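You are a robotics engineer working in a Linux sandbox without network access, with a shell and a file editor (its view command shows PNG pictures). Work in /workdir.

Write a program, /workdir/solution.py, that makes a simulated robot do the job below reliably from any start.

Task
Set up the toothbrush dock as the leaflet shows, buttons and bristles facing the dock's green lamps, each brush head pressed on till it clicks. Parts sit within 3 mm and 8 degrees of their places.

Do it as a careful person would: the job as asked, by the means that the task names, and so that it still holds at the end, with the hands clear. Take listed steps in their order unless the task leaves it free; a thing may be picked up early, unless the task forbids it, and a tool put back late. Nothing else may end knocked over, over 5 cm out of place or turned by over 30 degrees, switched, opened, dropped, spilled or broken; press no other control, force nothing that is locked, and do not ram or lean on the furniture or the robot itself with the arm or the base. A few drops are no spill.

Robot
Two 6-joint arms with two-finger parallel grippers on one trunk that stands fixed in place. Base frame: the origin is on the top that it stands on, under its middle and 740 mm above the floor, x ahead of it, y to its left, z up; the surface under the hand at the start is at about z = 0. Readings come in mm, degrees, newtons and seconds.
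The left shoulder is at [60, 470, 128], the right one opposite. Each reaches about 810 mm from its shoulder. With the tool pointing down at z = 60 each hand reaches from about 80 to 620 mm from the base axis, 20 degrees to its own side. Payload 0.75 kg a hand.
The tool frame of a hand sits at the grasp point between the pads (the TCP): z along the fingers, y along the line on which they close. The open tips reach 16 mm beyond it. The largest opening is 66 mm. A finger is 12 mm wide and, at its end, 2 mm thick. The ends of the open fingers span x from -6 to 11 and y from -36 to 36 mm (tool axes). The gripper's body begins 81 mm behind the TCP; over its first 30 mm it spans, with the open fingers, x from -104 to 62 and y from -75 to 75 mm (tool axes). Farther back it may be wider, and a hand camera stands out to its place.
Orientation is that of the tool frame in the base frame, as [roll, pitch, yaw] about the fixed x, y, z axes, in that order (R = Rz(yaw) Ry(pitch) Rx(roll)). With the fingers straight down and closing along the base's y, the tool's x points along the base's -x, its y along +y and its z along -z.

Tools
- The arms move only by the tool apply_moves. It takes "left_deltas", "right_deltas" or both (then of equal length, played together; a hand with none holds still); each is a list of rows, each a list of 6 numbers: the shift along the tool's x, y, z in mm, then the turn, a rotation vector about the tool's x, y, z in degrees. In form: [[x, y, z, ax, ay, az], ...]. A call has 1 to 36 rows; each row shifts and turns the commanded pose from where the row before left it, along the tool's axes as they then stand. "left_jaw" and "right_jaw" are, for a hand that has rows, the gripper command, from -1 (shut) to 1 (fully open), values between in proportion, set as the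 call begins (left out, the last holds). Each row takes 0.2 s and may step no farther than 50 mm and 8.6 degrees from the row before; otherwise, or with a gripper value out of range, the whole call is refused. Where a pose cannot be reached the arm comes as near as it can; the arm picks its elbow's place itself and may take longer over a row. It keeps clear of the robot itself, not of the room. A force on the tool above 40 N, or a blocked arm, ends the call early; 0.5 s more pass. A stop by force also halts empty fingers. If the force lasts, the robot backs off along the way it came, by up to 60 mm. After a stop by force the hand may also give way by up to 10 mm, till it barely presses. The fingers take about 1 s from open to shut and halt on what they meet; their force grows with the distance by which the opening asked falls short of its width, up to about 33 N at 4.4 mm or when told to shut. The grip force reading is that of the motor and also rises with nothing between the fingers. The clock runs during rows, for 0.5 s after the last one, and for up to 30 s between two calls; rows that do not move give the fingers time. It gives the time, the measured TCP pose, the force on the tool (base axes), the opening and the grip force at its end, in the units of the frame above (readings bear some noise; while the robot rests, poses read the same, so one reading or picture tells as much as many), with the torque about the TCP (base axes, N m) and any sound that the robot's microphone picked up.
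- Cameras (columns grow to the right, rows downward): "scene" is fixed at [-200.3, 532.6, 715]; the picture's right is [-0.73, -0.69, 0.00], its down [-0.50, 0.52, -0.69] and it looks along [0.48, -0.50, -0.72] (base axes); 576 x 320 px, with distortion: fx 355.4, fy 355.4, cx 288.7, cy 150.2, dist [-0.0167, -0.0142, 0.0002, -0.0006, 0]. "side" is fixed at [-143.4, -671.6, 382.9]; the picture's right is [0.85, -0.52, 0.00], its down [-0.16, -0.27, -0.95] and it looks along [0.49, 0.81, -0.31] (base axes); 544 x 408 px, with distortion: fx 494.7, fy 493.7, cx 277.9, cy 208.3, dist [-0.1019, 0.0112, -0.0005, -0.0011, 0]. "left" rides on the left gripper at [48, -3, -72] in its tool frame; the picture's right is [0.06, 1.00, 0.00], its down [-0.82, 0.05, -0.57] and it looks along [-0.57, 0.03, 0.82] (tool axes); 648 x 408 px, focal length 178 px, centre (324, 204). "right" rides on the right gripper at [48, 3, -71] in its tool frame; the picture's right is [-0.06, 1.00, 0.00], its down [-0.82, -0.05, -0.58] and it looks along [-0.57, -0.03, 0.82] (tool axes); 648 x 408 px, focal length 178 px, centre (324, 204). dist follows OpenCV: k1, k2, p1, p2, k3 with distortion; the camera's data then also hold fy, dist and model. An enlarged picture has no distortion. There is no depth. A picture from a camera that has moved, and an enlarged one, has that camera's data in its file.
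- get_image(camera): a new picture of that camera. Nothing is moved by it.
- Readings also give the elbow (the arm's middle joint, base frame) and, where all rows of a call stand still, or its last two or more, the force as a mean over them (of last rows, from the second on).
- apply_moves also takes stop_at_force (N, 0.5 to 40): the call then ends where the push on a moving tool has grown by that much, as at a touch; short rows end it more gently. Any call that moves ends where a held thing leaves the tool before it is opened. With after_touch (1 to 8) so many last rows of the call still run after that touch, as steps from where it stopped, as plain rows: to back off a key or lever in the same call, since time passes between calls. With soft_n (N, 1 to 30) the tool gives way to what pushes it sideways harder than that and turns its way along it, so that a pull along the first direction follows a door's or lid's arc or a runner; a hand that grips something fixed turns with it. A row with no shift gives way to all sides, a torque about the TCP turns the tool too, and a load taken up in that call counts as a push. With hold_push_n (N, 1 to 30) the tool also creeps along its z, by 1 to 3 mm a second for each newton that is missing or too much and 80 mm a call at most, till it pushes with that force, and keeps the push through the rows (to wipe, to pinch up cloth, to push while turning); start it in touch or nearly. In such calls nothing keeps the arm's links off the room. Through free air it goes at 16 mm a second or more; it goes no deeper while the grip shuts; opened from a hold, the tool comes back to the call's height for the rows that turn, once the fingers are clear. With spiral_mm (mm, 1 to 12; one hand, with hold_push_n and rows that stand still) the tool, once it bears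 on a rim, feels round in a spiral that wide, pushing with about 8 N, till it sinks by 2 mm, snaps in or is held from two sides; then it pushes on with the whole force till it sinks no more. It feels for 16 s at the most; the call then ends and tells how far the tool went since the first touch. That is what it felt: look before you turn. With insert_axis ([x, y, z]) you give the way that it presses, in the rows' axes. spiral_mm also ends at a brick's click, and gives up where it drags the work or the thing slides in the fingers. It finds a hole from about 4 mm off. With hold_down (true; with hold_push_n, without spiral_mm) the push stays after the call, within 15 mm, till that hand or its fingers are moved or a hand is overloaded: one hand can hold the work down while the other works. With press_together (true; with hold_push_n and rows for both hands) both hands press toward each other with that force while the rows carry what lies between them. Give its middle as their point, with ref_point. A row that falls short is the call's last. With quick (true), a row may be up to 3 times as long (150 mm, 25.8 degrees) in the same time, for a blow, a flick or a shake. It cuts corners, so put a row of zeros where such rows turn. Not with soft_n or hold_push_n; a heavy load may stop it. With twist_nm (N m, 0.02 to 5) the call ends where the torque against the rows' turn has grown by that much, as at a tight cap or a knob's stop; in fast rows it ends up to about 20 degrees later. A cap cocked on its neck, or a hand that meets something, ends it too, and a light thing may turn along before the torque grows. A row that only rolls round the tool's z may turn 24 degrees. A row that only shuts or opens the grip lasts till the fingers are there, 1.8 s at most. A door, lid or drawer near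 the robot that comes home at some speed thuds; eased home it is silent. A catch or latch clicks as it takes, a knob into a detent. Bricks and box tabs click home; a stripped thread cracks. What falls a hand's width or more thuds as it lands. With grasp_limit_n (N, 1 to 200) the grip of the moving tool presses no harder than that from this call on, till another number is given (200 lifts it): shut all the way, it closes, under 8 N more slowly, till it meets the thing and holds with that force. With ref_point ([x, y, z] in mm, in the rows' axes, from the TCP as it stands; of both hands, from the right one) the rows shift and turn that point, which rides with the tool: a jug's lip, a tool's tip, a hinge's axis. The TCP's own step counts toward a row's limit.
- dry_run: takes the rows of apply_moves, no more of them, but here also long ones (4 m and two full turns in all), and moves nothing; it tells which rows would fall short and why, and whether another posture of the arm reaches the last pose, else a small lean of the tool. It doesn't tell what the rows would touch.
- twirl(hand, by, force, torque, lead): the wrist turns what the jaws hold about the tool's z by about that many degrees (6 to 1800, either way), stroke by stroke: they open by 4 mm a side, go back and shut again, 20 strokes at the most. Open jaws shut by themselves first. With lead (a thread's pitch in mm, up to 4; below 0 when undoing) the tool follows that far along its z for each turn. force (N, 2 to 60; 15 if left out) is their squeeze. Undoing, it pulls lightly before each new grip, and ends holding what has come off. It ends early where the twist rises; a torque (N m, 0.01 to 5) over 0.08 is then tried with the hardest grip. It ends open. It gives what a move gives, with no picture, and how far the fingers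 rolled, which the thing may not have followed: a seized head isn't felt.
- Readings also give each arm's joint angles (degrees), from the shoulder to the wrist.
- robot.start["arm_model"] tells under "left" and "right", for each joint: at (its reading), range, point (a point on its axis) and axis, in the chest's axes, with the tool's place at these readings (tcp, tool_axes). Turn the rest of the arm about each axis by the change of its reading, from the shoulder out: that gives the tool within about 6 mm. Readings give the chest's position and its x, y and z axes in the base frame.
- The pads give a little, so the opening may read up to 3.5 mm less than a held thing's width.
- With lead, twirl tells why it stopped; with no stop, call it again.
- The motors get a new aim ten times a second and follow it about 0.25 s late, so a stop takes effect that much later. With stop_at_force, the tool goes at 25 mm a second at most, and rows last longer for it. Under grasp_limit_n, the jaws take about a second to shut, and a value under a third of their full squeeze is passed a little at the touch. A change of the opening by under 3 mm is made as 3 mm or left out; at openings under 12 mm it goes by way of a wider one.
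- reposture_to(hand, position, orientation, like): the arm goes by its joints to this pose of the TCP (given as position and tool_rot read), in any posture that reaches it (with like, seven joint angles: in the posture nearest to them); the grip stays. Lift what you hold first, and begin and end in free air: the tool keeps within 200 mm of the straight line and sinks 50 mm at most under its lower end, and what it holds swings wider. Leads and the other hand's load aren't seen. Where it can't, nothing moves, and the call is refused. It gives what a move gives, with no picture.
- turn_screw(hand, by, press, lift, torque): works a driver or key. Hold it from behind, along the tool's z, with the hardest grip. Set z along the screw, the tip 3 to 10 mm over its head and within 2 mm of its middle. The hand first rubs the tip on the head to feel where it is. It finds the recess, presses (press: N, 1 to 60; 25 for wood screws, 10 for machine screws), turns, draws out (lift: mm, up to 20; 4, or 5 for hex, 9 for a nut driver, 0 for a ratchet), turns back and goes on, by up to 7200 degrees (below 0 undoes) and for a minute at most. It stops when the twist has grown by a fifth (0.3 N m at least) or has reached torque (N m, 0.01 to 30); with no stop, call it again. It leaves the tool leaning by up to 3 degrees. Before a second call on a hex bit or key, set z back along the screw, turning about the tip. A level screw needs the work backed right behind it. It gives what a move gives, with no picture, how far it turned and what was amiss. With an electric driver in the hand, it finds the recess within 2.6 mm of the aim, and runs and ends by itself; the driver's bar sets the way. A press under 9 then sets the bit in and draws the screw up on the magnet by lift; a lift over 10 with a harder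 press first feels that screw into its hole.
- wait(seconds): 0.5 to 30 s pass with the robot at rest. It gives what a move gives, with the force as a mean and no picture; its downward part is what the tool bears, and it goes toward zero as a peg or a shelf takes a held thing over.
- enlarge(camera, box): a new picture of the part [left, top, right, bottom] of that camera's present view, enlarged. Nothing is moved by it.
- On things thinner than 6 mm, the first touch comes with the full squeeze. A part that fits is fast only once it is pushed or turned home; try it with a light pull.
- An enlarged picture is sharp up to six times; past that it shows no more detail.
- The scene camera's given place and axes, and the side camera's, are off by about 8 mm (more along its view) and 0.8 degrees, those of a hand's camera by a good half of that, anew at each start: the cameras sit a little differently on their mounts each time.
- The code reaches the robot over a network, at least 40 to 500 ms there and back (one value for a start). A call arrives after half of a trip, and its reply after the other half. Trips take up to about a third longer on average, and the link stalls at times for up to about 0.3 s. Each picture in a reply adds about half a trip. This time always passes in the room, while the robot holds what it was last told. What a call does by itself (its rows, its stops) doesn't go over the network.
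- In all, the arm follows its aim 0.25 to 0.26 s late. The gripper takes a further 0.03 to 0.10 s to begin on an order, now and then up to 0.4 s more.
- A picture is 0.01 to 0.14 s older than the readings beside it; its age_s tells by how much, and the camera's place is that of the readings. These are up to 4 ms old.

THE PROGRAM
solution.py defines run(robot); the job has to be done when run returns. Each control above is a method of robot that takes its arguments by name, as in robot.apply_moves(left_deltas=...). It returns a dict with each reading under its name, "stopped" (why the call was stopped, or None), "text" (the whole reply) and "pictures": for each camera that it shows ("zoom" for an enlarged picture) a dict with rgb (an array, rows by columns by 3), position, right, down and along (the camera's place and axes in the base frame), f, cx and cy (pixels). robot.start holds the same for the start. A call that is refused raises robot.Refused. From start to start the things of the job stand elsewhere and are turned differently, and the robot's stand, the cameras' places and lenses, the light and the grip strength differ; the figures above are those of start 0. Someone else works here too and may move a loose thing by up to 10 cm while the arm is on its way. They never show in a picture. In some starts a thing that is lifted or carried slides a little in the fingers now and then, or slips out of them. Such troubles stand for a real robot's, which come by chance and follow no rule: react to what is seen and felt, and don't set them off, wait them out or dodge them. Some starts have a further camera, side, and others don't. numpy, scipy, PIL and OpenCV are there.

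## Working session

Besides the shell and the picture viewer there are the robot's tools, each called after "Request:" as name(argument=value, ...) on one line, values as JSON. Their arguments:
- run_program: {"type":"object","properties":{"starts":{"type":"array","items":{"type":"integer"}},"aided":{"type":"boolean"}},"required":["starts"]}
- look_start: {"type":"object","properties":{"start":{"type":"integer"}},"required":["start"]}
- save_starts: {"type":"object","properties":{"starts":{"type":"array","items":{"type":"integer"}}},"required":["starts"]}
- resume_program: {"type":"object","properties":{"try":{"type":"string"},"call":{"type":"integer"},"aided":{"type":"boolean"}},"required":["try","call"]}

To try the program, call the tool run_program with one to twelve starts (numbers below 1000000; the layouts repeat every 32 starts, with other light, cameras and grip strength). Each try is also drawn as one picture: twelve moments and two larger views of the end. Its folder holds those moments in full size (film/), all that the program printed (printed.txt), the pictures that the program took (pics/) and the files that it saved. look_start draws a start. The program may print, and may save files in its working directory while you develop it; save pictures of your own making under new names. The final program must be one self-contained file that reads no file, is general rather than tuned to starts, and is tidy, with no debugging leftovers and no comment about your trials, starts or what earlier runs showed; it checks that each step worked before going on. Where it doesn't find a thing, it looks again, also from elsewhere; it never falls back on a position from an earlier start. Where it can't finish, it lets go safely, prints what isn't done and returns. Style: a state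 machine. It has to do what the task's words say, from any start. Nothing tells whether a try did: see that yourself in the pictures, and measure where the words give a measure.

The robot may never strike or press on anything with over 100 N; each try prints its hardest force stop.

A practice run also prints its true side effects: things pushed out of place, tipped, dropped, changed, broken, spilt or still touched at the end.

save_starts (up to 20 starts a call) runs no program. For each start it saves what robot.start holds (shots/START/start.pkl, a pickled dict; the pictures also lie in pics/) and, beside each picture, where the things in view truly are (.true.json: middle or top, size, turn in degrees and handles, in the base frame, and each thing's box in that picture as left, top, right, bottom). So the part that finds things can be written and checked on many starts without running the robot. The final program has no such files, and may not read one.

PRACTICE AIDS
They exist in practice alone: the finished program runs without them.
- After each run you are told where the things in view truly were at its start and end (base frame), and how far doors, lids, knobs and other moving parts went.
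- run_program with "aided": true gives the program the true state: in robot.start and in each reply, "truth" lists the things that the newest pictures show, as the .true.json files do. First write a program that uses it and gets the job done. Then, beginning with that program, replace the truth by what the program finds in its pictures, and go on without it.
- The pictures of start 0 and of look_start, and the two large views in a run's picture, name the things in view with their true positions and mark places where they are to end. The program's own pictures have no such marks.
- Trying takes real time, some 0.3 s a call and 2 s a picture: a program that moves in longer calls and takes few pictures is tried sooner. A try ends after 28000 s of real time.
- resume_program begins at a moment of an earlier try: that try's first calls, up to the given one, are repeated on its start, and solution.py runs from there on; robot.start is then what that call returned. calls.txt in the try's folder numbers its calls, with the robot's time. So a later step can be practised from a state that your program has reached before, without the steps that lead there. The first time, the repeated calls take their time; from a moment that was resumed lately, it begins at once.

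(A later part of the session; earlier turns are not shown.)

```bash
cd /workdir/dev; cat m6_space.py
```

```text
from m5_arm import *  # BUILD-DROP
from scipy.sparse.csgraph import dijkstra  # BUILD-TOP
# ---------------------------------------------------------------- free space and ways through it

FINGER_LEVELS = (2.0, 10.0, 20.0, 32.0, 46.0, 62.0, 80.0)   # mm from the tips
TIP_BALLS = 12
HAND_BALLS = np.array([(x, y, -97, 16) for x in (-18, 18) for y in (-46, -16, 16, 46)]
                      + [(53, 0, -83, 16), (-78, 0, -123, 29), (-45, 0, -132, 20), (0, 0, -135, 34), (0, 0, -172, 36), (0, 0, -205, 40)], float)
JOINT_COST = np.array([1.0, 1.0, 0.8, 0.4, 0.4, 0.3])
FAR = 60.0


def hand_balls(opening):
    """Balls that fill the hand, in the tool's frame; those of the fingertips come first."""
    balls = []
    for up in FINGER_LEVELS:
        radius = min(0.9 + 0.175 * up, 12.5)
        for x in np.linspace(-1.4 - 0.36 * min(up, 66) + radius, 8.6 + 0.2 * min(up, 66) - radius, 3):
            balls += [(x, s * (opening / 2 + 0.1 * up + radius), 16 - up, radius) for s in (-1, 1)]
    return np.vstack([balls, HAND_BALLS])


def link_points(arm, q):
    """Shoulder, elbow and wrist."""
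    return carry(arm.base, chain(arm.side, arm.bent(q))[1][..., 1:4, :])


def arm_rods(arm):
    """Rods that fill an arm: foot, turret, upper arm, forearm and hand."""
    shoulder, elbow, wrist = link_points(arm, arm.goal)
    foot, hand = shoulder * (1, 1, 0), carry(arm.tool_at(arm.goal), (0, 0, -50))
    return [(foot, foot + 45 * UP, 112), (foot, shoulder, 65), (shoulder, elbow, 55), (elbow, wrist, 50), (wrist, hand, 95)]


class Space:
    """The room that one arm has among the things and the other arm."""

    def __init__(self, arm, other, placed, floor=0.0):
        self.arm, self.floor = arm, floor
        self.boxes = [(inv(T @ place), half) for thing, T in placed for place, half in thing.boxes]
        self.rods = [(*carry(T, [a, b]), r) for thing, T in placed for a, b, r in thing.rods]
        self.rods += [(a, b, r + 20) for a, b, r in arm_rods(other)] if other else []
        self.own_base = arm_rods(arm)[:2]

    def gaps(self, q, opening, load=np.zeros((0, 4)), tips_may_touch=False):
        """For each set of joint angles, the gap to the table and to each obstacle."""
        balls = np.vstack([hand_balls(opening), load])
        shoulder, elbow, wrist = np.moveaxis(link_points(self.arm, q), -2, 0)
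        links = [elbow + k * (wrist - elbow) for k in (0, 0.2, 0.4, 0.6, 0.8)] + [shoulder + k * (elbow - shoulder) for k in (0.5, 0.75)]
        points = np.concatenate([carry(self.arm.tool_at(q), balls[:, :3]), np.stack(links, 1)], 1)
        radii = np.concatenate([balls[:, 3], (52, 45, 40, 40, 40, 45, 48)])
        heights = (points[..., 2] - radii)[:, TIP_BALLS if tips_may_touch else 0:-2]
        gaps = [heights.min(1) - self.floor] + [self._to_rod(points[:, :-7], radii[:-7], *rod) for rod in self.own_base]
        return np.minimum(np.column_stack(gaps + self._to_obstacles(points, radii)), FAR)

    def room_for(self, points, radii):
        """The least gap between each set of balls and the obstacles."""
        return np.min(self._to_obstacles(points, radii), 0)

    def _to_obstacles(self, points, radii):
        gaps = []
        low, high = points.min((0, 1)) - FAR - 50, points.max((0, 1)) + FAR + 50
        for back, half in self.boxes:
            local = np.abs(carry(back, points)) - half
            gaps.append((np.sqrt(np.square(np.maximum(local, 0)).sum(-1)) - radii).min(1))
        for a, b, r in self.rods:
            near = (np.minimum(a, b) - r < high).all() and (np.maximum(a, b) + r > low).all()
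            gaps.append(self._to_rod(points, radii, a, b, r) if near else np.full(len(points), FAR))
        return gaps

    @staticmethod
    def _to_rod(points, radii, a, b, r):
        d = points - a
        along = d @ (b - a)
        share = np.clip(along / ((b - a) @ (b - a)), 0, 1)
        square = np.einsum("ijk,ijk->ij", d, d) - 2 * share * along + share ** 2 * ((b - a) @ (b - a))
        return (np.sqrt(np.maximum(square, 0)) - r - radii).min(1)

    def route(self, start, end, opening, load=np.zeros((0, 4))):
        """A list of joint angles that leads from start to end, as wide of everything as it can, or None."""
        nodes = np.vstack([start, end, self._by_ways(start, end)])
        room = self.gaps(nodes, opening, load)
        for margin in (30.0, 18.0, 10.0):
            keep = room.min(1) >= margin
            keep[:2] = True
            path = self._search(nodes[keep], room[:2], margin, opening, load)
            if path is not None:
                return path
        return None

    def _by_ways(self, start, end):
        shares, rises, outwards = mesh((0, 0.2, 0.5, 0.8, 1), (25, 70, 130, 200), (-130, -60, 0, 70))
        tools = self.arm.tool_at(start + shares[:, None] * (end - start))
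        radial = unit((tools[:, :3, 3] - SHOULDER[self.arm.side]) * (1, 1, 0))
        regular = self.arm.joints_for(shifted(tools, rises[:, None] * UP + outwards[:, None] * radial))
        dice = np.random.default_rng(0)
        mixed = start + dice.random((90, 6)) * (end - start) + dice.normal(size=(90, 6)) * (10, 14, 18, 6, 12, 20) - (0, 12, 8, 0, 0, 0)
        nodes = np.vstack([regular, mixed])
        nodes = nodes[joint_room(nodes) > 0.5]
        leans = self.arm.tool_at(np.vstack([start, end, nodes]))[:, 2, 2]
        return nodes[leans[2:] < max(leans[0], leans[1], -0.85) + 0.05]

    def _search(self, nodes, end_room, margin, opening, load):
        cost = np.linalg.norm((nodes[:, None] - nodes[None]) * JOINT_COST, axis=2) + 6.0
        checked = set()
        for _ in range(70):
            total, before = dijkstra(cost, indices=0, return_predecessors=True)
            if not np.isfinite(total[1]):
                return None
            order = [1]
            while order[0] != 0:
                order.insert(0, before[order[0]])
            for a, b in zip(order, order[1:]):
                if (a, b) not in checked:
                    sweep = np.abs(nodes[b] - nodes[a]) @ (8, 8, 7, 4, 5, 2)
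                    shares = np.linspace(0, 1, 3 + int(sweep / 22))
                    needed = margin
                    for node, gone in ((a, shares), (b, 1 - shares)):
                        if node < 2:
                            needed = np.minimum(needed, end_room[node] - 2.5 + 0.06 * sweep * gone[:, None])
                    if (self.gaps(nodes[a] + shares[:, None] * (nodes[b] - nodes[a]), opening, load) < needed).any():
                        cost[a, b] = cost[b, a] = 0
                        break
                    checked.add((a, b))
            else:
                return list(nodes[order[1:]])
        return None


def posture_cost(q):
    """Dislike of joint limits and of a stretched arm; infinite out of reach."""
    room = joint_room(q)
    cost = 3 * ramp(room, 7, 0) ** 2 + 3 * ramp(np.nan_to_num(q[..., 2]), 45, 14) ** 2
    return np.where(room > 0.6, cost, np.inf)


# ---------------------------------------------------------------- grasps

PAD = np.array([3.6, 0.0, 12.0])   # middle of the pads' ends, in the tool's frame
TILTS = (0, -10, 10, -20, 20, -28, 28, -35, 35, -41, 41, 47)


class Grasps:
    """Ways to hold a thing: tool poses in its frame, the widths held, the openings to come with, and their drawbacks."""

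    def __init__(self, R, points, width, opening, cost):
        self.tools = pose(points - R @ PAD, R)
        self.width, self.opening, self.cost = (np.broadcast_to(v, len(R)).astype(float) for v in (width, opening, cost))

    def __add__(self, other):
        for name in ("tools", "width", "opening", "cost"):
            setattr(self, name, np.concatenate([getattr(self, name), getattr(other, name)]))
        return self


def pads_above(clear, tilt):
    """Height of the pads when the lowest corner of the fingertips is just clear of a level."""
    return clear + (16 - PAD[2]) * np.cos(np.radians(tilt)) + 5 * np.abs(np.sin(np.radians(tilt)))


def grasps_of(thing, T):
    """All grasps worth trying on a thing that lies or stands like this."""
    if thing.kind == "tray":
        return tray_grasps()
    if thing.kind != "ring" and lean_of(T) > 40:
        return lying_grasps(thing, T)
    heading, tilt = mesh(np.arange(-180, 180, 10), TILTS)
    R, off_front = tool_down(heading, tilt), np.abs(wrap(heading + 90))
    if thing.kind == "ring":
        return Grasps(R, np.outer(pads_above(1.8, tilt), UP), 23.0, 40.0, 0.0)
    if thing.kind == "head":
        return Grasps(R, np.outer(pads_above(6.0, tilt), UP), 15.0, 36.0, 0.6 * np.abs(np.cos(np.radians(off_front))))
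    over_button = np.abs(off_front - 90) < 49
    return Grasps(R, np.outer(pads_above(106.0, tilt), UP), 26.5, 44.0, np.where(over_button, np.inf, 3.0 * (off_front > 90) + np.abs(np.sin(np.radians(off_front)))))


def lying_grasps(thing, T):
    """Grasps from above on a handle or head that has fallen over, leaning so that it can be stood up again."""
    height, width = (120.0, 26.0) if thing.kind == "handle" else (20.0, 14.5)
    up = T[2, :3]
    turn, tilt = mesh((0, 180), (42, 47, 52, 60, 70))
    R = tool_down(np.degrees(np.arctan2(-up[1], -up[0])) + turn, np.where(turn == 0, tilt, -tilt))
    return Grasps(R, height * UP + 0.06 * width * R[:, :, 2] * (1, 1, 0), width, width + 20, 0.0)


def tray_grasps():
    x, heading, tilt = mesh((0, -20, 20, -45, 45, -70, 70), (0, 180), TILTS)
    grasps = Grasps(tool_down(heading, tilt), np.column_stack([x, 0 * x, pads_above(3.5, tilt)]), 56.0, FULL_OPENING, (x / 22) ** 2)
    x, y, heading, tilt = mesh((0, -35, 35, -70, 70), (-26.8, 26.8), (0, 180), TILTS)
    grasps += Grasps(tool_down(heading, tilt), np.column_stack([x, y, pads_above(4.5, tilt)]), 2.5, 20.0, 25 + (x / 22) ** 2)
    x, heading, tilt = mesh((-84.8, 84.8), (-90, 90), TILTS)
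    return grasps + Grasps(tool_down(heading, tilt), np.column_stack([x, 0 * x, pads_above(4.5, tilt)]), 2.5, 20.0, 45.0)


# ---------------------------------------------------------------- choosing arm, grasp and, where needed, a place to put a part down on the way

RISE_OVER = {"tray": 45.0, "handle": 88.0, "ring": 48.0, "head": 88.0}   # lift that clears a part, or takes it clear of its seat
RELAY_COST = 9.0


def likenesses_of(thing):
    """The turns about its axis that leave a thing as it was."""
    return pose(R=spin(2, np.arange(0.0, 360.0, {"ring": 10, "tray": 180}.get(thing.kind, 360))))


def reach_cost(arm, tools, rise):
    lean = np.degrees(np.arccos(np.clip(-tools[..., 2, 2], -1, 1)))
    return posture_cost(arm.joints_for(tools)) + 0.3 * posture_cost(arm.joints_for(shifted(tools, rise * UP))) + (lean / 15) ** 2


def hand_cost(space, tools, openings, rise):
    """Cost of having the open hand at each of these poses; infinite where it doesn't fit or reach."""
    cost = reach_cost(space.arm, tools, rise)
    for opening in np.unique(openings):
        rows = np.flatnonzero((openings == opening) & np.isfinite(cost))
        if len(rows):
            gaps = space.gaps(space.arm.joints_for(tools[rows]), opening, tips_may_touch=True)
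            cost[rows] += np.where(gaps.min(1) < 1.5, np.inf, (6 * ramp(gaps, 18, 0) ** 3).sum(1))
    return cost


class Plan:
    """One move of a part by one arm: to its seat, or else to a spot on the table."""

    def __init__(self, cost, arm, grasps, k, spot=None):
        self.cost, self.arm, self.spot = cost, arm, spot
        self.tool, self.width, self.opening = grasps.tools[k], grasps.width[k], grasps.opening[k]


class Planner:
    def __init__(self, arms, others, part, seat):
        self.arms, self.others, self.part, self.seat = arms, others, part, seat
        self.rise = RISE_OVER[part.kind]

    def space(self, arm, T):
        return Space(arm, None, self.others + [(self.part, T)])

    def costs_at(self, arm, T, grasps, rows=slice(None)):
        return hand_cost(self.space(arm, T), T @ grasps.tools[rows], grasps.opening[rows], self.rise)

    def seat_costs(self, arm, grasps):
        """For each grasp, the cost at the seat, with the part turned in the best of the ways that look alike."""
        cost = self.costs_at(arm, self.seat, grasps) + grasps.cost
        if self.part.kind in ("ring", "tray"):
            twins = likenesses_of(self.part)[:, None] @ grasps.tools
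            order = {key.tobytes(): k for k, key in enumerate(grasps.tools.round(3) + 0.0)}
            cost = np.min([cost[[order[key.tobytes()] for key in twin.round(3) + 0.0]] for twin in twins], 0)
        return cost

    def best(self, barred=()):
        """The cheapest plan, or None; barred lists (arm, tool pose in the part's frame) that did not work."""
        grasps, picks, plans = grasps_of(self.part, self.part.T), {}, []
        for arm in self.arms:
            picks[arm] = self.costs_at(arm, self.part.T, grasps) + 0.3 * grasps.cost
            for tool in [tool for who, tool in barred if who is arm]:
                picks[arm] += 12.0 * (np.abs(grasps.tools - tool)[:, :3, :3].max((1, 2)) < 0.3)
            if np.isfinite(picks[arm]).any():
                total = picks[arm] + self.seat_costs(arm, grasps)
                plans.append(Plan(total.min(), arm, grasps, total.argmin()))
        least = min(cost.min() for cost in picks.values())
        if plans and min(plan.cost for plan in plans) > least + RELAY_COST:
            plans += self.relays(grasps, picks)
        return min((plan for plan in plans if np.isfinite(plan.cost)), key=lambda plan: plan.cost, default=None)

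    def free_spots(self):
        """Poses on the table where the part can stand clear of everything, and how crowded they are."""
        x, y, yaw = mesh(np.arange(100, 470, 35), np.arange(-385, 390, 35), np.arange(0, 360, 360 if self.part.kind == "ring" else 30))
        spots = pose(np.column_stack([x, y, 0 * x]), spin(2, yaw))
        room = Space(self.arms[0], None, self.others).room_for(carry(spots, self.part.balls[:, :3]), self.part.balls[:, 3])
        return spots[room > 18], 3 * ramp(room[room > 18], FAR, 18) ** 2

    def spot_for(self, arm, opening):
        """The best spot for the part as the arm now holds it, or None."""
        spots, crowding = self.free_spots()
        tools = spots @ inv(arm.in_hand)
        hope = reach_cost(arm, tools, self.rise) + crowding + np.linalg.norm(spots[:, :3, 3] - self.part.T[:3, 3], axis=1) / 100
        rows = np.argsort(hope)[:25]
        cost = [hope[k] + hand_cost(self.space(arm, spots[k]), tools[k, None], np.array([opening]), self.rise)[0] for k in rows]
        return spots[rows[np.argmin(cost)]] if np.isfinite(cost).any() else None

    def relays(self, grasps, picks):
        spots, crowding = self.free_spots()
        later = grasps_of(self.part, EYE)
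        legs = [[self._leg(arm, grasps, picks[arm], spots) for arm in self.arms],
                [self._leg(arm, later, self.seat_costs(arm, later), spots) for arm in self.arms]]
        hope = crowding + sum(np.min([leg[-1] for leg in pair], 0) for pair in legs)
        plans, tried = [], []
        for s in np.argsort(hope):
            if not np.isfinite(hope[s]) or len(tried) > 40 or any(plan.cost < hope[s] + RELAY_COST + 1.5 for plan in plans):
                break
            if sum(np.array_equal(spots[s, :3, 3], place) for place in tried) >= 3:
                continue
            tried.append(spots[s, :3, 3])
            first, second = ([(cost + self.costs_at(arm, spots[s], held, rows), arm, rows) for arm, held, rows, cost, _ in pair if len(rows)] for pair in legs)
            total, arm, rows = min(first, key=lambda leg: leg[0].min())
            plans.append(Plan(total.min() + min(leg[0].min() for leg in second) + crowding[s] + RELAY_COST, arm, grasps, rows[total.argmin()], spots[s]))
        return plans

    def _leg(self, arm, grasps, cost, spots):
        """The most promising grasps for one leg of a relay, and the least that the leg may cost at each spot."""
        rows = np.argsort(cost)[:48:2]
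        rows = rows[np.isfinite(cost[rows])]
        hope = (reach_cost(arm, spots[:, None] @ grasps.tools[rows], self.rise) + cost[rows]).min(1) if len(rows) else np.full(len(spots), np.inf)
        return arm, grasps, rows, cost[rows], hope
```

```bash
cd /workdir/dev; cat m7_eyes.py
```

```text
from m6_space import *  # BUILD-DROP
# ---------------------------------------------------------------- finding and measuring things

TABLE_COLOUR = np.array([82.4, 63.2, 50.7])   # as it looks where white is neutral
TABLE_AREA = ((-210, 660), (-500, 620))
CLEAR_ROWS = 150                              # the fingers hide what lies below this row of a hand's picture
PANEL = np.array([(x, -14.6, z) for x in (-3.5, 3.5) for z in (56, 66, 76, 86, 109)], float)
LAMPS = np.array([(k * POST_PITCH + x, -31, DOCK_TOP) for k in (-1, 0, 1) for x in (-4, 0, 4)], float)
LEAST_SHARE = {"dock": 0.6, "tray": 0.55, "holder": 0.45, "leaflet": 0.3, "handle": 0.5, "ring": 0.6, "head": 0.5}


def table_gain(pic):
    """The gain that gives the table its usual colour, or None if too little of it shows."""
    x, y = mesh(np.arange(-60, 560, 8), np.arange(-420, 460, 8))
    uv = pic.project(np.column_stack([x, y, 0 * x]))
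    uv = uv[pic.holds(uv)].astype(int)
    r, g, b = pic.raw[uv[:, 1], uv[:, 0]].T
    brown = (r > 1.12 * g) & (r > 1.3 * b) & (r > 30)
    return TABLE_COLOUR / np.median([r[brown], g[brown], b[brown]], 1) if brown.sum() > 150 else None


def silhouette(pic, corners):
    """The pixels covered by the hull of some points."""
    mask = np.zeros(pic.raw.shape[:2], np.uint8)
    local = carry(inv(pic.camera), corners)
    pairs = (local[:, None] + np.linspace(0, 1, 9)[:, None, None, None] * (local[None] - local[:, None])).reshape(-1, 3)
    ahead = local if local[:, 2].min() > 8 else pairs[pairs[:, 2] > 8]
    if len(ahead) > 2:
        uv = np.clip(pic.centre + pic.f * ahead[:, :2] / ahead[:, 2:], -5000, 5000)
        cv2.fillConvexPoly(mask, cv2.convexHull(uv.round().astype(np.int32)), 1)
    return mask > 0


def open_view(pic, things, rods):
    """The pixels that show neither the fingers nor one of these things and rods."""
    hulls = [carry(pic.arm.tool_at(pic.q), finger_hull(pic.opening, side)) for side in (-1, 1)]
    hulls += [carry(thing.T, thing.shape.corners) for thing in things]
    hulls += [np.vstack([end + around(r, (-20, 20), 10) for end in (a, b)]) for a, b, r in rods]
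    hidden = np.any([silhouette(pic, hull) for hull in hulls], 0)
    return cv2.dilate(hidden.astype(np.uint8), np.ones((3, 3), np.uint8)) == 0


class Evidence:
    """Where in some pictures the colour of a thing shows."""

    def __init__(self, pics, thing, known=(), cargo=()):
        self.thing, self.maps = thing, []
        for pic in pics:
            like = cv2.blur(search_likeness(pic.rgb, thing.stuff), (2, 2))
            seen = open_view(pic, known, pic.robot_rods if thing.stuff in (BLACK, SLATE) else ())
            for stuff in {piece.stuff for piece in cargo}:
                seen &= search_likeness(pic.rgb, stuff) < np.maximum(like, 0.5)
            self.maps.append((pic, np.pad(like * seen, 1), np.pad(seen, 1)))

    def _sample(self, points):
        for pic, like, seen in self.maps:
            u, v = np.moveaxis(np.clip(pic.project(points) + 1.5, 0, pic.size + 1).astype(int), -1, 0)
            yield like[v, u], seen[v, u]

    def scores(self, poses):
        """Each picture's vote on each pose: up to 0.6 where colour fills the thing and ends with it, 0 where nothing shows."""
        inner = [(like - 0.4 * seen).mean(-1) for like, seen in self._sample(carry(poses, self.thing.inner))]
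        outer = [like.mean(-1) for like, _ in self._sample(carry(poses, self.thing.outer))]
        return np.array(inner) - 0.6 * np.array(outer)

    def best(self, poses, count=3, apart=35.0):
        """The likeliest of these poses, well apart from each other, with their scores."""
        found = []
        if len(poses):
            scores = np.concatenate([self.scores(poses[k:k + 4000]).sum(0) for k in range(0, len(poses), 4000)])
            middles = carry(poses, self.thing.middle[None])[:, 0]
            while len(found) < count and scores.max() > 0.08:
                k = scores.argmax()
                found.append((float(scores[k]), poses[k]))
                scores[np.linalg.norm(middles - middles[k], axis=1) < apart] = -1
        return found

    def spread_over(self, rest, area, step, yaws):
        """Poses all over an area, in one way of resting, where the thing's colour shows at all."""
        x, y = mesh(np.arange(*area[0], step), np.arange(*area[1], step))
        middle = carry(rest, self.thing.inner).mean(0)
        nearby = np.column_stack([x, y, 0 * x + middle[2]])[:, None] + around(0.3 * self.thing.size[1], [0], 4)
        shows = np.max([like.mean(-1) for like, _ in self._sample(nearby)], 0)
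        rows = np.argsort(-shows)[:min((shows > 0.3).sum(), 60000 // len(yaws))]
        turns = pose(R=spin(2, np.asarray(yaws, float))) @ shifted(rest, middle * (-1, -1, 0))
        return shifted(turns[None], np.column_stack([x, y, 0 * x])[rows, None]).reshape(-1, 4, 4)


def search_likeness(rgb, stuff):
    """Likeness in a picture whose brightness is known from the table."""
    top = rgb.max(-1)
    brightness = {WHITE: ramp(top, 105, 140), WOOD: ramp(top, 90, 115), SLATE: ramp(top, 45, 65) * ramp(top, 175, 145), BLACK: ramp(top, 80, 55)}
    return (likeness(rgb, stuff) * brightness.get(stuff, 1.0)).astype(np.float32)


def guesses(evidence, area=TABLE_AREA):
    """The likeliest poses of a thing that stands on the table or has fallen over."""
    thing, all_round = evidence.thing, np.arange(0, 360, 10)
    if thing.kind == "leaflet":
        return evidence.best(evidence.spread_over(EYE, ((380, 800), (-400, 500)), 12, np.arange(-126, -52, 4)), apart=70)
    if thing.kind == "ring":
        return evidence.best(evidence.spread_over(EYE, area, 3, [0]))
    if thing.kind not in ("handle", "head"):
        return evidence.best(evidence.spread_over(EYE, area, 7, np.arange(0, 180, 6)))
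    lying = pose((0, 0, thing.size[0] / 2), spin(0, -90.0))
    return evidence.best(np.concatenate([evidence.spread_over(EYE, area, 4, [0]), evidence.spread_over(lying, area, 6, all_round)]), 4)


def loose_spread(T, across, yaw, up=0.5, lean=0.3):
    """Covariance, in a thing's axes, of a doubt that is given along and about the table's axes, at the thing's origin."""
    return moved_spread(pose(R=T[:3, :3].T), spread_of(across, across, up, lean, lean, yaw))


class Eyes:
    def __init__(self, robot, arms, things):
        self.robot, self.things = robot, things
        self.calibration = Calibration(arms)
        self.lens = {arm.side: Picture(robot.start["pictures"][arm.side]) for arm in arms}
        self.gain = {side: table_gain(lens) for side, lens in self.lens.items()}

    def known(self, but=None):
        return [thing for thing in self.things if thing.T is not None and thing is not but]

    def picture(self, arm, points=None, pad=6.0):
        """The whole view of a hand's camera, or the part of it that holds these points."""
        if points is None:
            data = self.robot.get_image(camera=arm.side)["pictures"][arm.side]
        else:
            lens = self.lens[arm.side]
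            lens.camera = arm.camera_at(arm.q)
            uv = np.clip(lens.project(points), 0, lens.size)
            size = lens.size * np.clip(((np.ptp(uv, axis=0) + 2 * pad) / lens.size).max(), 1 / 6, 1)
            corner = np.clip((uv.min(0) + uv.max(0) - size) / 2, 0, lens.size - size)
            data = self.robot.enlarge(camera=arm.side, box=[float(v) for v in (*corner, *(corner + size))])["pictures"]["zoom"]
        pic = Picture(data)
        pic.arm, pic.opening, pic.q = arm, arm.opening, ik(arm.side, pic.given @ inv(CAMERA_MOUNT[arm.side]))
        pic.camera = arm.camera_at(pic.q)
        pic.robot_rods = [rod for other in self.calibration.arms for rod in arm_rods(other)[:3 if other is arm else 5]]
        gain = table_gain(pic) if points is None else None
        self.gain[arm.side] = self.gain[arm.side] if gain is None else gain
        if self.gain[arm.side] is not None:
            pic.rgb = pic.raw * self.gain[arm.side].astype(np.float32)
        if arm.load:
            arm.load.T = arm.tool_at(pic.q) @ arm.in_hand
        return pic

    def in_the_way(self, eye, thing, T):
        """The shapes and poses of things that may stand between an eye and this thing."""
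        sight, found = carry(T, thing.middle) - eye, []
        for other in self.known(but=thing):
            offset = carry(other.T, other.middle) - eye
            gap = np.linalg.norm(offset - sight * np.clip(offset @ sight / (sight @ sight), 0, 1))
            if gap < (np.linalg.norm(other.size) + np.linalg.norm(thing.size)) / 2:
                found.append((other.shape, other.T))
        return found

    def shows(self, arm, q, thing, focus=None):
        """How many points of a thing's outline the camera would see from a posture, past the fingers and their load."""
        lens, tool = self.lens[arm.side], arm.tool_at(q)
        lens.camera = arm.camera_at(q)
        others = [(shape, T) for shape, T in self.in_the_way(lens.camera[:3, 3], thing, thing.T) if shape is not arm.load.shape]
        uv = sight_lines(lens, thing.shape, thing.T, others + [(arm.load.shape, tool @ arm.in_hand), (finger_cover(arm.opening), tool)])[0]
        box = lens.project(carry(thing.T, thing.shape.corners if focus is None else focus))
        return int(((uv > box.min(0)) & (uv < box.max(0))).all(1).sum())

    def fit(self, pics, thing, T, cov, starts=(EYE,)):
        """The best fit of a thing's outline from one or more starting turns; None if it is poor."""
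        pic = pics[0]
        others = self.in_the_way(pic.camera[:3, 3], thing, T) + [(finger_cover(pic.opening), pic.arm.tool_at(pic.q))]
        fit = best_fit(pics, thing.shape, [(T @ start, moved_spread(pose(R=start[:3, :3].T), cov)) for start in starts], others)
        trace_fit(pics, thing, T, cov, others, fit, starts)  # DEV
        return fit if fit.share >= LEAST_SHARE[thing.kind] and fit.count >= 20 else None

    def measure(self, arm, thing, cov, focus=None):
        """Whether a thing is about where it was last seen; if so, it takes the place at which this camera sees it."""
        pic = self.picture(arm, carry(thing.T, thing.shape.corners if focus is None else focus), 10.0)
        cov = cov + self.calibration.doubt(arm, pic.q, thing.T, thing.mark, thing.last_view)
        fit = self.fit([pic], thing, thing.T, cov) or self.fit([pic], thing, thing.T, 5 * cov)
        if fit:
            thing.T, thing.mark, thing.last_view = fit.T, None, (arm, pic.q)
        return fit is not None

    def identify(self, arm, thing, T, cov, mark=None):
        """Fits a thing of which only the rough place is known, and finds out which way it faces."""
        cov = cov + self.calibration.doubt(arm, arm.q, T, mark)
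        reach = 2.5 * np.sqrt(np.linalg.eigvalsh(cov[:3, :3]).max())
        pic = self.picture(arm, carry(T, box_corners(thing.size + reach, thing.middle)))
        places = [EYE]
        if reach > 10 and thing.kind != "leaflet":
            places.append(inv(T) @ self._centred(pic, thing, T, reach))
            cov = cov * min(1.0, (25 / reach) ** 2) + loose_spread(T, 2, 2 * (thing.kind != "ring"), min(reach / 5, 8), min(reach / 25, 1.5))
        turns = pose(R=spin(2, np.arange(0.0, 360, {"head": 60, "handle": 180, "dock": 180}.get(thing.kind, 360))))
        fit = self.fit([pic], thing, T, cov + spread_of(0, 0, 0, 0, 0, 18 * (thing.kind == "head")), [place @ turn for place in places for turn in turns])
        if thing.kind == "handle":
            turn = fit and self._panel_turn(pic, fit.T)
            if turn is None:
                return fit, pic, False
            return self.fit([pic], thing, fit.T @ turn, spread_of(1.5, 1.5, 1.5, 0.5, 0.5, 6)), pic, True
        return fit, pic, thing.kind != "dock" or fit and likeness(pic.colours(pic.project(carry(fit.T, LAMPS))), LAMP).mean() > 0.25

    def _centred(self, pic, thing, T, reach):
        """The pose near T at which the thing's colour best fills its outline."""
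        yaws = (-12, -8, -4, 0, 4, 8, 12) if thing.kind != "ring" and (thing.size[0] > 100 or lean_of(T) > 40) else [0]
        x, y, yaw = mesh(*[np.linspace(-reach, reach, 21)] * 2, yaws)
        middle = carry(T, thing.middle)
        poses = shifted(turned_about(T, middle, spin(2, yaw)), np.column_stack([x, y, 0 * x]))
        scores = Evidence([pic], thing).scores(poses)[0]
        good = scores > scores.max() - 0.02
        return shifted(turned_about(T, middle, spin(2, yaw[good].mean())), (x[good].mean(), y[good].mean(), 0))

    @staticmethod
    def _panel_turn(pic, T):
        """The turn of a handle that puts its white panel where white shows; None if the panel is out of sight."""
        turns = pose(R=spin(2, np.arange(0.0, 360, 4)))
        points = carry(T @ turns, PANEL)
        facing = -((T @ turns)[:, :3, 1] * unit(pic.camera[:3, 3] - points.mean(1))).sum(1)
        rgb = pic.colours(pic.project(points))
        white = (ramp(saturation(rgb), 0.2, 0.1) * ramp(rgb.min(-1), 60, 100)).mean(1) * ramp(facing, 0.12, 0.3)
        white = gaussian_filter1d(white, 2, mode="wrap")
        return turns[white.argmax()] if white.max() > 0.4 else None

    def find_fingers(self, arm, pics):
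        """Sets where the camera sits on the hand from pictures of the fingers."""
        place, cov, found = EYE, spread_of(4.5, 3, 4.8, 0.3, 0.3, 0.3), False
        for pic in pics:
            pic.camera = CAMERA_MOUNT[arm.side]
            fit = fit_pose([pic], finger_shape(pic.opening), place, cov, rounds=6)
            trace("fingers", arm.side, six(fit.T), fit.share)  # DEV
            if fit.share > 0.6:
                place, cov, found = fit.T, np.linalg.inv(np.linalg.inv(cov) + fit.info / 4), True
        arm.eye = inv(place) @ CAMERA_MOUNT[arm.side]
        return found

    def viewpoints(self, space, thing, T, facing=None, fresh=False):
        """Joint angles from which an arm sees the whole thing, the best first."""
        arm, lens, dice = space.arm, self.lens[space.arm.side], np.random.default_rng(len(self.calibration.sightings))
        middle, count = carry(T, thing.middle), 5000
        places = np.column_stack([middle[:2] + dice.normal(size=(count, 2)) * 170, dice.uniform(max(space.floor + 45, 120), 350, count)])
        turns = tool_down(dice.uniform(-180, 180, count), dice.uniform(-28, 32, count)) @ spin(0, dice.uniform(-12, 12, count))
        q = arm.joints_for(pose(places, turns))
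        q = q[(joint_room(q) > 5) & (np.abs(places[:, 1]) < 540)]
        cameras = arm.camera_at(q)
        local = carry(inv(cameras), carry(T, thing.inner if thing.kind == "leaflet" else box_corners(thing.size + 20, thing.middle)))
        uv = lens.centre + lens.f * local[..., :2] / np.maximum(local[..., 2:], 1)
        outside = ((uv < (60, 8)) | (uv > (lens.size[0] - 60, CLEAR_ROWS))).any(-1).mean(-1)
        sight = cameras[:, :3, 3] - middle
        slope = unit(sight)[:, 2]
        cost = 12 * outside + np.linalg.norm(sight, axis=1) / 130 + 4 * ramp(slope, 0.75, 0.35) + np.linalg.norm((q - arm.goal) * JOINT_COST, axis=1) / 130
        if facing is not None:
            cost -= 5 * np.minimum(unit(sight) @ facing, 0.6)
        earlier = [seen[1] for seen in self.calibration.sightings if seen[0] is arm]
        if fresh and earlier:
            cost -= np.linalg.norm((q[:, None] - np.array(earlier)) * (1, 1, 1, 1.5, 1.5, 0.5), axis=2).min(1) / 25
        rows = np.argsort(cost)[:120]
        rows = rows[(outside[rows] < 0.55) & (space.gaps(q[rows], arm.opening, load_balls(arm)).min(1) > 22)][:25] if len(rows) else rows
        points = carry(T, thing.inner) + 2 * UP
        for row in rows:
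            eye = cameras[row, :3, 3]
            hidden = np.zeros(len(points), bool)
            for shape, place in self.in_the_way(eye, thing, T):
                hidden |= shape.cover.blocks(carry(inv(place), eye), carry(inv(place), points), 0.0)
            cost[row] += 6 * hidden.mean()
        return q[rows[np.argsort(cost[rows])]]


def load_balls(arm):
    """Balls that fill what the hand holds, in the tool's frame."""
    if not arm.load:
        return np.zeros((0, 4))
    return np.column_stack([carry(arm.in_hand, arm.load.balls[:, :3]), arm.load.balls[:, 3]])
```

```bash
cd /workdir/dev; sed -n 1,290p m8_job.py
```

```text
from m7_eyes import *  # BUILD-DROP
from contextlib import suppress  # BUILD-TOP
from enum import Enum  # BUILD-TOP
# ---------------------------------------------------------------- the job, as a state machine

State = Enum("State", "RAISE_HANDS SURVEY CHOOSE PICK CARRY SET_DOWN ALIGN INSERT PRESS RELEASE CHECK RECOVER PUT_ASIDE VERIFY LET_GO PARK DONE")

# places to look at the table from, for the left hand: x, y, z, heading, tilt; a list for each attempt
LOOKOUTS = (((290, 230, 320, 180, 0), (225, 270, 305, 180, 26), (330, 240, 320, 180, -14)),
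            ((200, 160, 290, 150, 16), (330, 400, 320, 90, -15), (330, 140, 310, -150, -15)),
            ((180, 330, 310, -120, 10), (260, 110, 300, 100, 0), (350, 330, 320, 180, -12)))
PARKING = (250, 470, 300, 180, 0)
ENTRY = {"tray": POST_TOP - DOCK_TOP, "handle": POST_TOP - DOCK_TOP - TRAY_FLOOR, "ring": COLLAR_TOP - SHOULDER_TOP, "head": SHAFT_TOP - COLLAR_TOP}
AIM_WITHIN = {"tray": 0.6, "handle": 0.8, "ring": 0.9, "head": 0.6}
CARRY_RISE = 48.0
SHAFT_GRIP = 11.0   # height over its seat from which a head grips the shaft
PRESS_FORCES = (4, 7, 10, 13, 16, 19, 22, 25, 28, 30)
HANDLE_TOP = box_corners((36, 36, 70), (0, 0, 140))
MOST_FAILURES, MOST_MISHAPS = 8, 30


class Lost(Exception):
    """A thing isn't where it was last seen."""


class Step:
    """A part and its seat on the thing beneath it."""

    def __init__(self, part, base, offset, needs):
        self.part, self.base, self.offset, self.needs = part, base, pose(offset), needs
        self.focus = HANDLE_TOP if base.kind == "handle" else None
        self.done, self.clicked, self.failures, self.barred = False, False, 0, []

    @property
    def seat(self):
        return self.base.T @ self.offset

    @property
    def ready(self):
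        return self.base.T is not None and all(need.done for need in self.needs)

    @property
    def on_base(self):
        off = (inv(self.seat) @ self.part.T)[:3, 3] if self.base.T is not None else np.full(3, np.inf)
        return np.linalg.norm(off[:2]) < 7 and -7 < off[2] < ENTRY[self.part.kind] + 4

    def judge(self):
        """Decides from the poses of part and base, as one camera has just seen them, whether the step is done."""
        off = inv(self.seat) @ self.part.T
        turn = np.abs(wrap(yaw_of(off) - np.array([yaw_of(T) for T in likenesses_of(self.part)]))).min()
        self.part.rests_on = self.base if self.on_base else None
        home = self.clicked and abs(off[2, 3]) < 6 if self.part.kind == "head" else abs(off[2, 3]) < 3
        self.done = home and np.linalg.norm(off[:2, 3]) < 2.8 and lean_of(off) < 5 and (turn < 5.5 or self.part.kind == "ring")
        trace("judge", self.part.name, six(off), self.done)  # DEV


class Job:
    def __init__(self, robot):
        self.robot = robot
        self.arms = [Arm(robot, side) for side in ("left", "right")]
        self.dock, self.leaflet, tray = make_dock(), make_leaflet(), make_tray()
        block, board = make_holders()
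        layers = [[Step(tray, self.dock, (0, POST_Y, DOCK_TOP), [])], [], [], []]
        for number, k in enumerate((1, 0, 2)):
            handle, ring, head = make_handle(BRUSHES[k][0]), make_ring(BRUSHES[k][1]), make_head(number + 1)
            handle.holder, head.holder = block, board
            layers[1].append(Step(handle, self.dock, ((k - 1) * POST_PITCH, POST_Y, DOCK_TOP + TRAY_FLOOR), layers[0]))
            layers[2].append(Step(ring, handle, (0, 0, SHOULDER_TOP), layers[1][-1:]))
            layers[3].append(Step(head, handle, (0, 0, COLLAR_TOP), layers[2][-1:]))
        self.steps = sum(layers, [])
        self.things = [make_pole(), self.dock, self.leaflet, board, block] + [step.part for step in self.steps]
        self.eyes = Eyes(robot, self.arms, self.things)
        self.step, self.plan, self.goal_turn = None, None, EYE
        self.searching, self.parked = True, set()
        self.mishaps = self.reviews = 0

    def run(self, state=State.RAISE_HANDS):
        while state is not State.DONE:
            trace_state(self, state)  # DEV
            try:
                state = getattr(self, state.name.lower())()
            except Lost as lost:
                trace("LOST", lost.args[0].name)  # DEV
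                self.forget(lost.args[0])
                state = self.after_mishap(state)
            except Exception as trouble:
                trace_trouble(trouble)  # DEV
                state = self.after_mishap(state)
        left = [step.part.name for step in self.steps if not step.done]
        print("Not in place: " + ", ".join(left) if left else "The dock is set up.")

    def after_mishap(self, state):
        self.mishaps += 1
        if self.step:
            self.step.failures += 1
        if state in (State.LET_GO, State.PARK):
            return State.PARK if state is State.LET_GO else State.DONE
        return State.RECOVER if self.mishaps < MOST_MISHAPS else State.LET_GO

    # ------------------------------------------------------------ moving about

    def other(self, arm):
        return self.arms[1 - self.arms.index(arm)]

    def placed(self, but=None):
        """The things with their poses; one that is lost still counts as being where it was."""
        poses = [(thing, thing.was if thing.T is None else thing.T) for thing in self.things if thing is not but]
        return [(thing, T) for thing, T in poses if T is not None]

    def space(self, arm):
        """The arm's room; while things are being sought, it keeps above all that they might fill."""
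        placed, floor = self.placed(but=arm.load), 0.0
        if self.searching and not arm.load:
            floor = max([thing.top + 25 for thing in self.things if thing.T is None and thing is not self.leaflet], default=0.0)
            if self.leaflet.T is None:
                placed += [(self.leaflet, upright(520, y, 0, -90)) for y in (-200, 200)]
        return Space(arm, self.other(arm), placed, floor)

    def lookout(self, arm, place):
        x, y, z, heading, tilt = place
        side = np.sign(SHOULDER[arm.side][1])
        return arm.joints_for(pose((x, side * y, z), tool_down(side * heading, tilt)))

    def go(self, arm, q, opening=None):
        """Travels to these joint angles, with the other arm parked."""
        if joint_room(q) < -0.4:
            raise Interrupted("the place is out of reach")
        self.make_room(arm)
        self.travel(arm, q, opening)

    def make_room(self, arm):
        other = self.other(arm)
        if other not in self.parked:
            self.travel(other, self.lookout(other, PARKING))
            self.parked.add(other)

    def travel(self, arm, q, opening=None):
        route = self.space(arm).route(arm.goal, q, max(arm.opening, opening or 0), load_balls(arm))
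        if route is None:
            raise Interrupted("there is no free way")
        self.parked.discard(arm)
        arm.travel(route, 24.0 if arm.load else 36.0, opening=opening)

    @staticmethod
    def rise(arm, height, pace=15.0):
        """Goes straight up, as far as the arm reaches."""
        path = arm.joints_for(shifted(arm.tool_at(arm.goal), np.outer(np.linspace(0, height, 2 + int(abs(height) / pace))[1:], UP)))
        path = path[np.cumprod(joint_room(path) > min(joint_room(arm.goal), 0) - 0.3) > 0]
        if height > 1 and len(path):
            arm.travel(path, 1.1 * pace)

    # ------------------------------------------------------------ finding things

    def cargo(self, thing):
        """All that stands on a thing."""
        return [piece for other in self.things if other.rests_on is thing for piece in [other] + self.cargo(other)]

    def forget(self, thing):
        """Marks a thing as not found, with all that it stood on or under, since they may have moved together."""
        while thing.rests_on:
            thing = thing.rests_on
        lost = [piece for piece in [thing] + self.cargo(thing) if piece.T is not None]
        for piece in lost:
            piece.was = piece.T
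        for piece in lost:
            piece.T = piece.mark = piece.last_view = None
        for step in self.steps:
            step.done = step.done and step.part not in lost

    def look_around(self, attempt):
        views = []
        for arm in self.arms:
            for place in LOOKOUTS[attempt] if not arm.load else ():
                q = self.lookout(arm, place)
                if joint_room(q) > 0 and self.space(arm).gaps(q[None], FULL_OPENING).min() > 8:
                    self.go(arm, q, FULL_OPENING)
                    views.append(self.eyes.picture(arm))
        return views

    def evidence(self, thing, views):
        for pic in views:
            pic.camera = pic.arm.camera_at(pic.q)
        cargo = self.cargo(thing) + [other for other in self.things if other.holder is thing and other.T is None]
        return Evidence(views, thing, [other for other in self.eyes.known(but=thing) if other is not thing.holder], cargo)

    def visit(self, arm, thing, T, facing=None, fresh=False):
        """Takes the arm's camera to where it sees a thing well."""
        self.make_room(arm)
        for q in self.eyes.viewpoints(self.space(arm), thing, T, facing, fresh)[:4]:
            with suppress(Interrupted):
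                self.travel(arm, q)
                return True
        return False

    def arms_near(self, T):
        """The arms with empty hands, the nearer first."""
        return sorted((arm for arm in self.arms if not arm.load), key=lambda arm: np.linalg.norm(T[:3, 3] - SHOULDER[arm.side]))

    def inspect(self, thing, T, arms):
        """Looks closely at where a thing is guessed to be; if its outline fits, it is found, and the arm is returned."""
        standing, misses = lean_of(T) < 40, 0
        cov = loose_spread(T, 9, 4) if thing.kind == "leaflet" else loose_spread(T, 4, 4, *((0.5, 0.4) if standing else (2, 3)))
        front = -T[:3, 1] if thing.rests_on else unit(-T[:3, 3] * (1, 1, 0))
        for attempt in range(5):
            arm = arms[attempt // 3 % len(arms)]
            facing = spin(2, 120.0 * attempt) @ front if thing.kind == "handle" and standing else None
            fit, pic, faced = self.eyes.identify(arm, thing, T, cov) if self.visit(arm, thing, T, facing, attempt > 0) else (None, None, False)
            if fit and (faced or not standing):
                thing.T, thing.last_view = fit.T, (arm, pic.q)
                if thing.kind in ("dock", "holder"):
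                    thing.mark = self.eyes.calibration.add(arm, pic.q, fit)
                    self.update_marks()
                return arm
            misses += fit is None
            if misses == 2:
                break
        return None

    def update_marks(self):
        for thing in self.things:
            if thing.mark is not None:
                thing.T = self.eyes.calibration.marks[thing.mark]

    def calibrate(self, arm):
        """Views the dock from new postures till the arm's errors are known; False if the dock is no longer there."""
        misses = 0
        while misses < 3 and sum(seen[0] is arm for seen in self.eyes.calibration.sightings) < 4:
            fit = None
            if self.visit(arm, self.dock, self.dock.T, fresh=True):
                fit, pic, faced = self.eyes.identify(arm, self.dock, self.dock.T, loose_spread(self.dock.T, 0.5, 0.2), self.dock.mark)
            if fit and faced and abs(wrap(yaw_of(fit.T) - yaw_of(self.dock.T))) < 25:
                self.eyes.calibration.add(arm, pic.q, fit, self.dock.mark)
                self.update_marks()
            else:
                misses += 1
        return misses < 3

    def find_dock_first(self, views):
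        """Finds the dock before the arms are calibrated, when each picture has to stand by itself."""
        found = [(score, T, pic.arm) for pic in views for score, T in guesses(self.evidence(self.dock, [pic]))]
        for score, T, arm in sorted(found, key=lambda guess: -guess[0])[:5]:
            if self.inspect(self.dock, T, [arm]):
                if not (self.calibrate(arm) and self.calibrate(self.other(arm))):
                    self.forget(self.dock)
                return

    def is_free(self, thing, T):
        """Whether a thing can be here without cutting into another."""
        others = [(other, other.T) for other in self.eyes.known(but=thing) if other is not thing.holder and other.holder is not thing]
        return Space(self.arms[0], None, others).room_for(carry(T, thing.inner)[None], 0.0)[0] > 1

    def candidates(self, thing, views):
        """Poses at which to look for a thing: as it stood on what carried it, in its holder, then wherever its colour shows."""
        support, holder = thing.rests_on, thing.holder
        if support and support.T is not None:
            yield support.T @ inv(support.was) @ thing.was
        thing.rests_on, evidence = None, self.evidence(thing, views)
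        if holder and holder.T is not None:
            yield from (T for score, T in evidence.best(holder.T @ np.array(holder.slots)) if self.is_free(thing, T))
        trace("guesses", thing.name, [(round(score, 2), six(T).round()) for score, T in guesses(evidence)])  # DEV
        yield from (T for score, T in guesses(evidence) if self.is_free(thing, T))
        thing.rests_on = support

    def find(self, thing, views):
        for T in self.candidates(thing, views):
            arm = self.inspect(thing, T, self.arms_near(T))
            if arm:
                holder = thing.holder
                in_holder = holder and holder.T is not None and np.linalg.norm((holder.T @ np.array(holder.slots) - thing.T)[:, :3, 3], axis=1).min() < 7
                thing.rests_on = holder if in_holder else None
                for step in self.steps:
                    if step.part is thing and step.on_base:
                        self.eyes.measure(arm, step.base, loose_spread(step.base.T, 1, 1), step.focus)
                        step.judge()
                return

    def remeasure(self, arm, thing, cov, focus=None):
        """Checks that a thing is where it was, and takes its place as this camera now sees it."""
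        if not (self.eyes.measure(arm, thing, cov, focus) or self.eyes.measure(arm, thing, cov + loose_spread(thing.T, 6, 6))):
            raise Lost(thing)

    def see_load(self, arm, sure):
        """Measures how the part sits in the fingers, where it may have slid."""
        part = arm.load
        pad = pose(carry(inv(arm.in_hand), PAD), inv(arm.in_hand)[:3, :3])
        pic = self.eyes.picture(arm, carry(part.T, part.shape.corners), 12.0)
        for scale in (0.4, 2.5) if sure else (1.0, 2.5):
            cov = scale ** 2 * moved_spread(pad, spread_of(1.5, 0.6, 1.5, 1.0, 2.0, 2.0))
            fit = self.eyes.fit([pic], part, part.T, cov)
            if fit:
```

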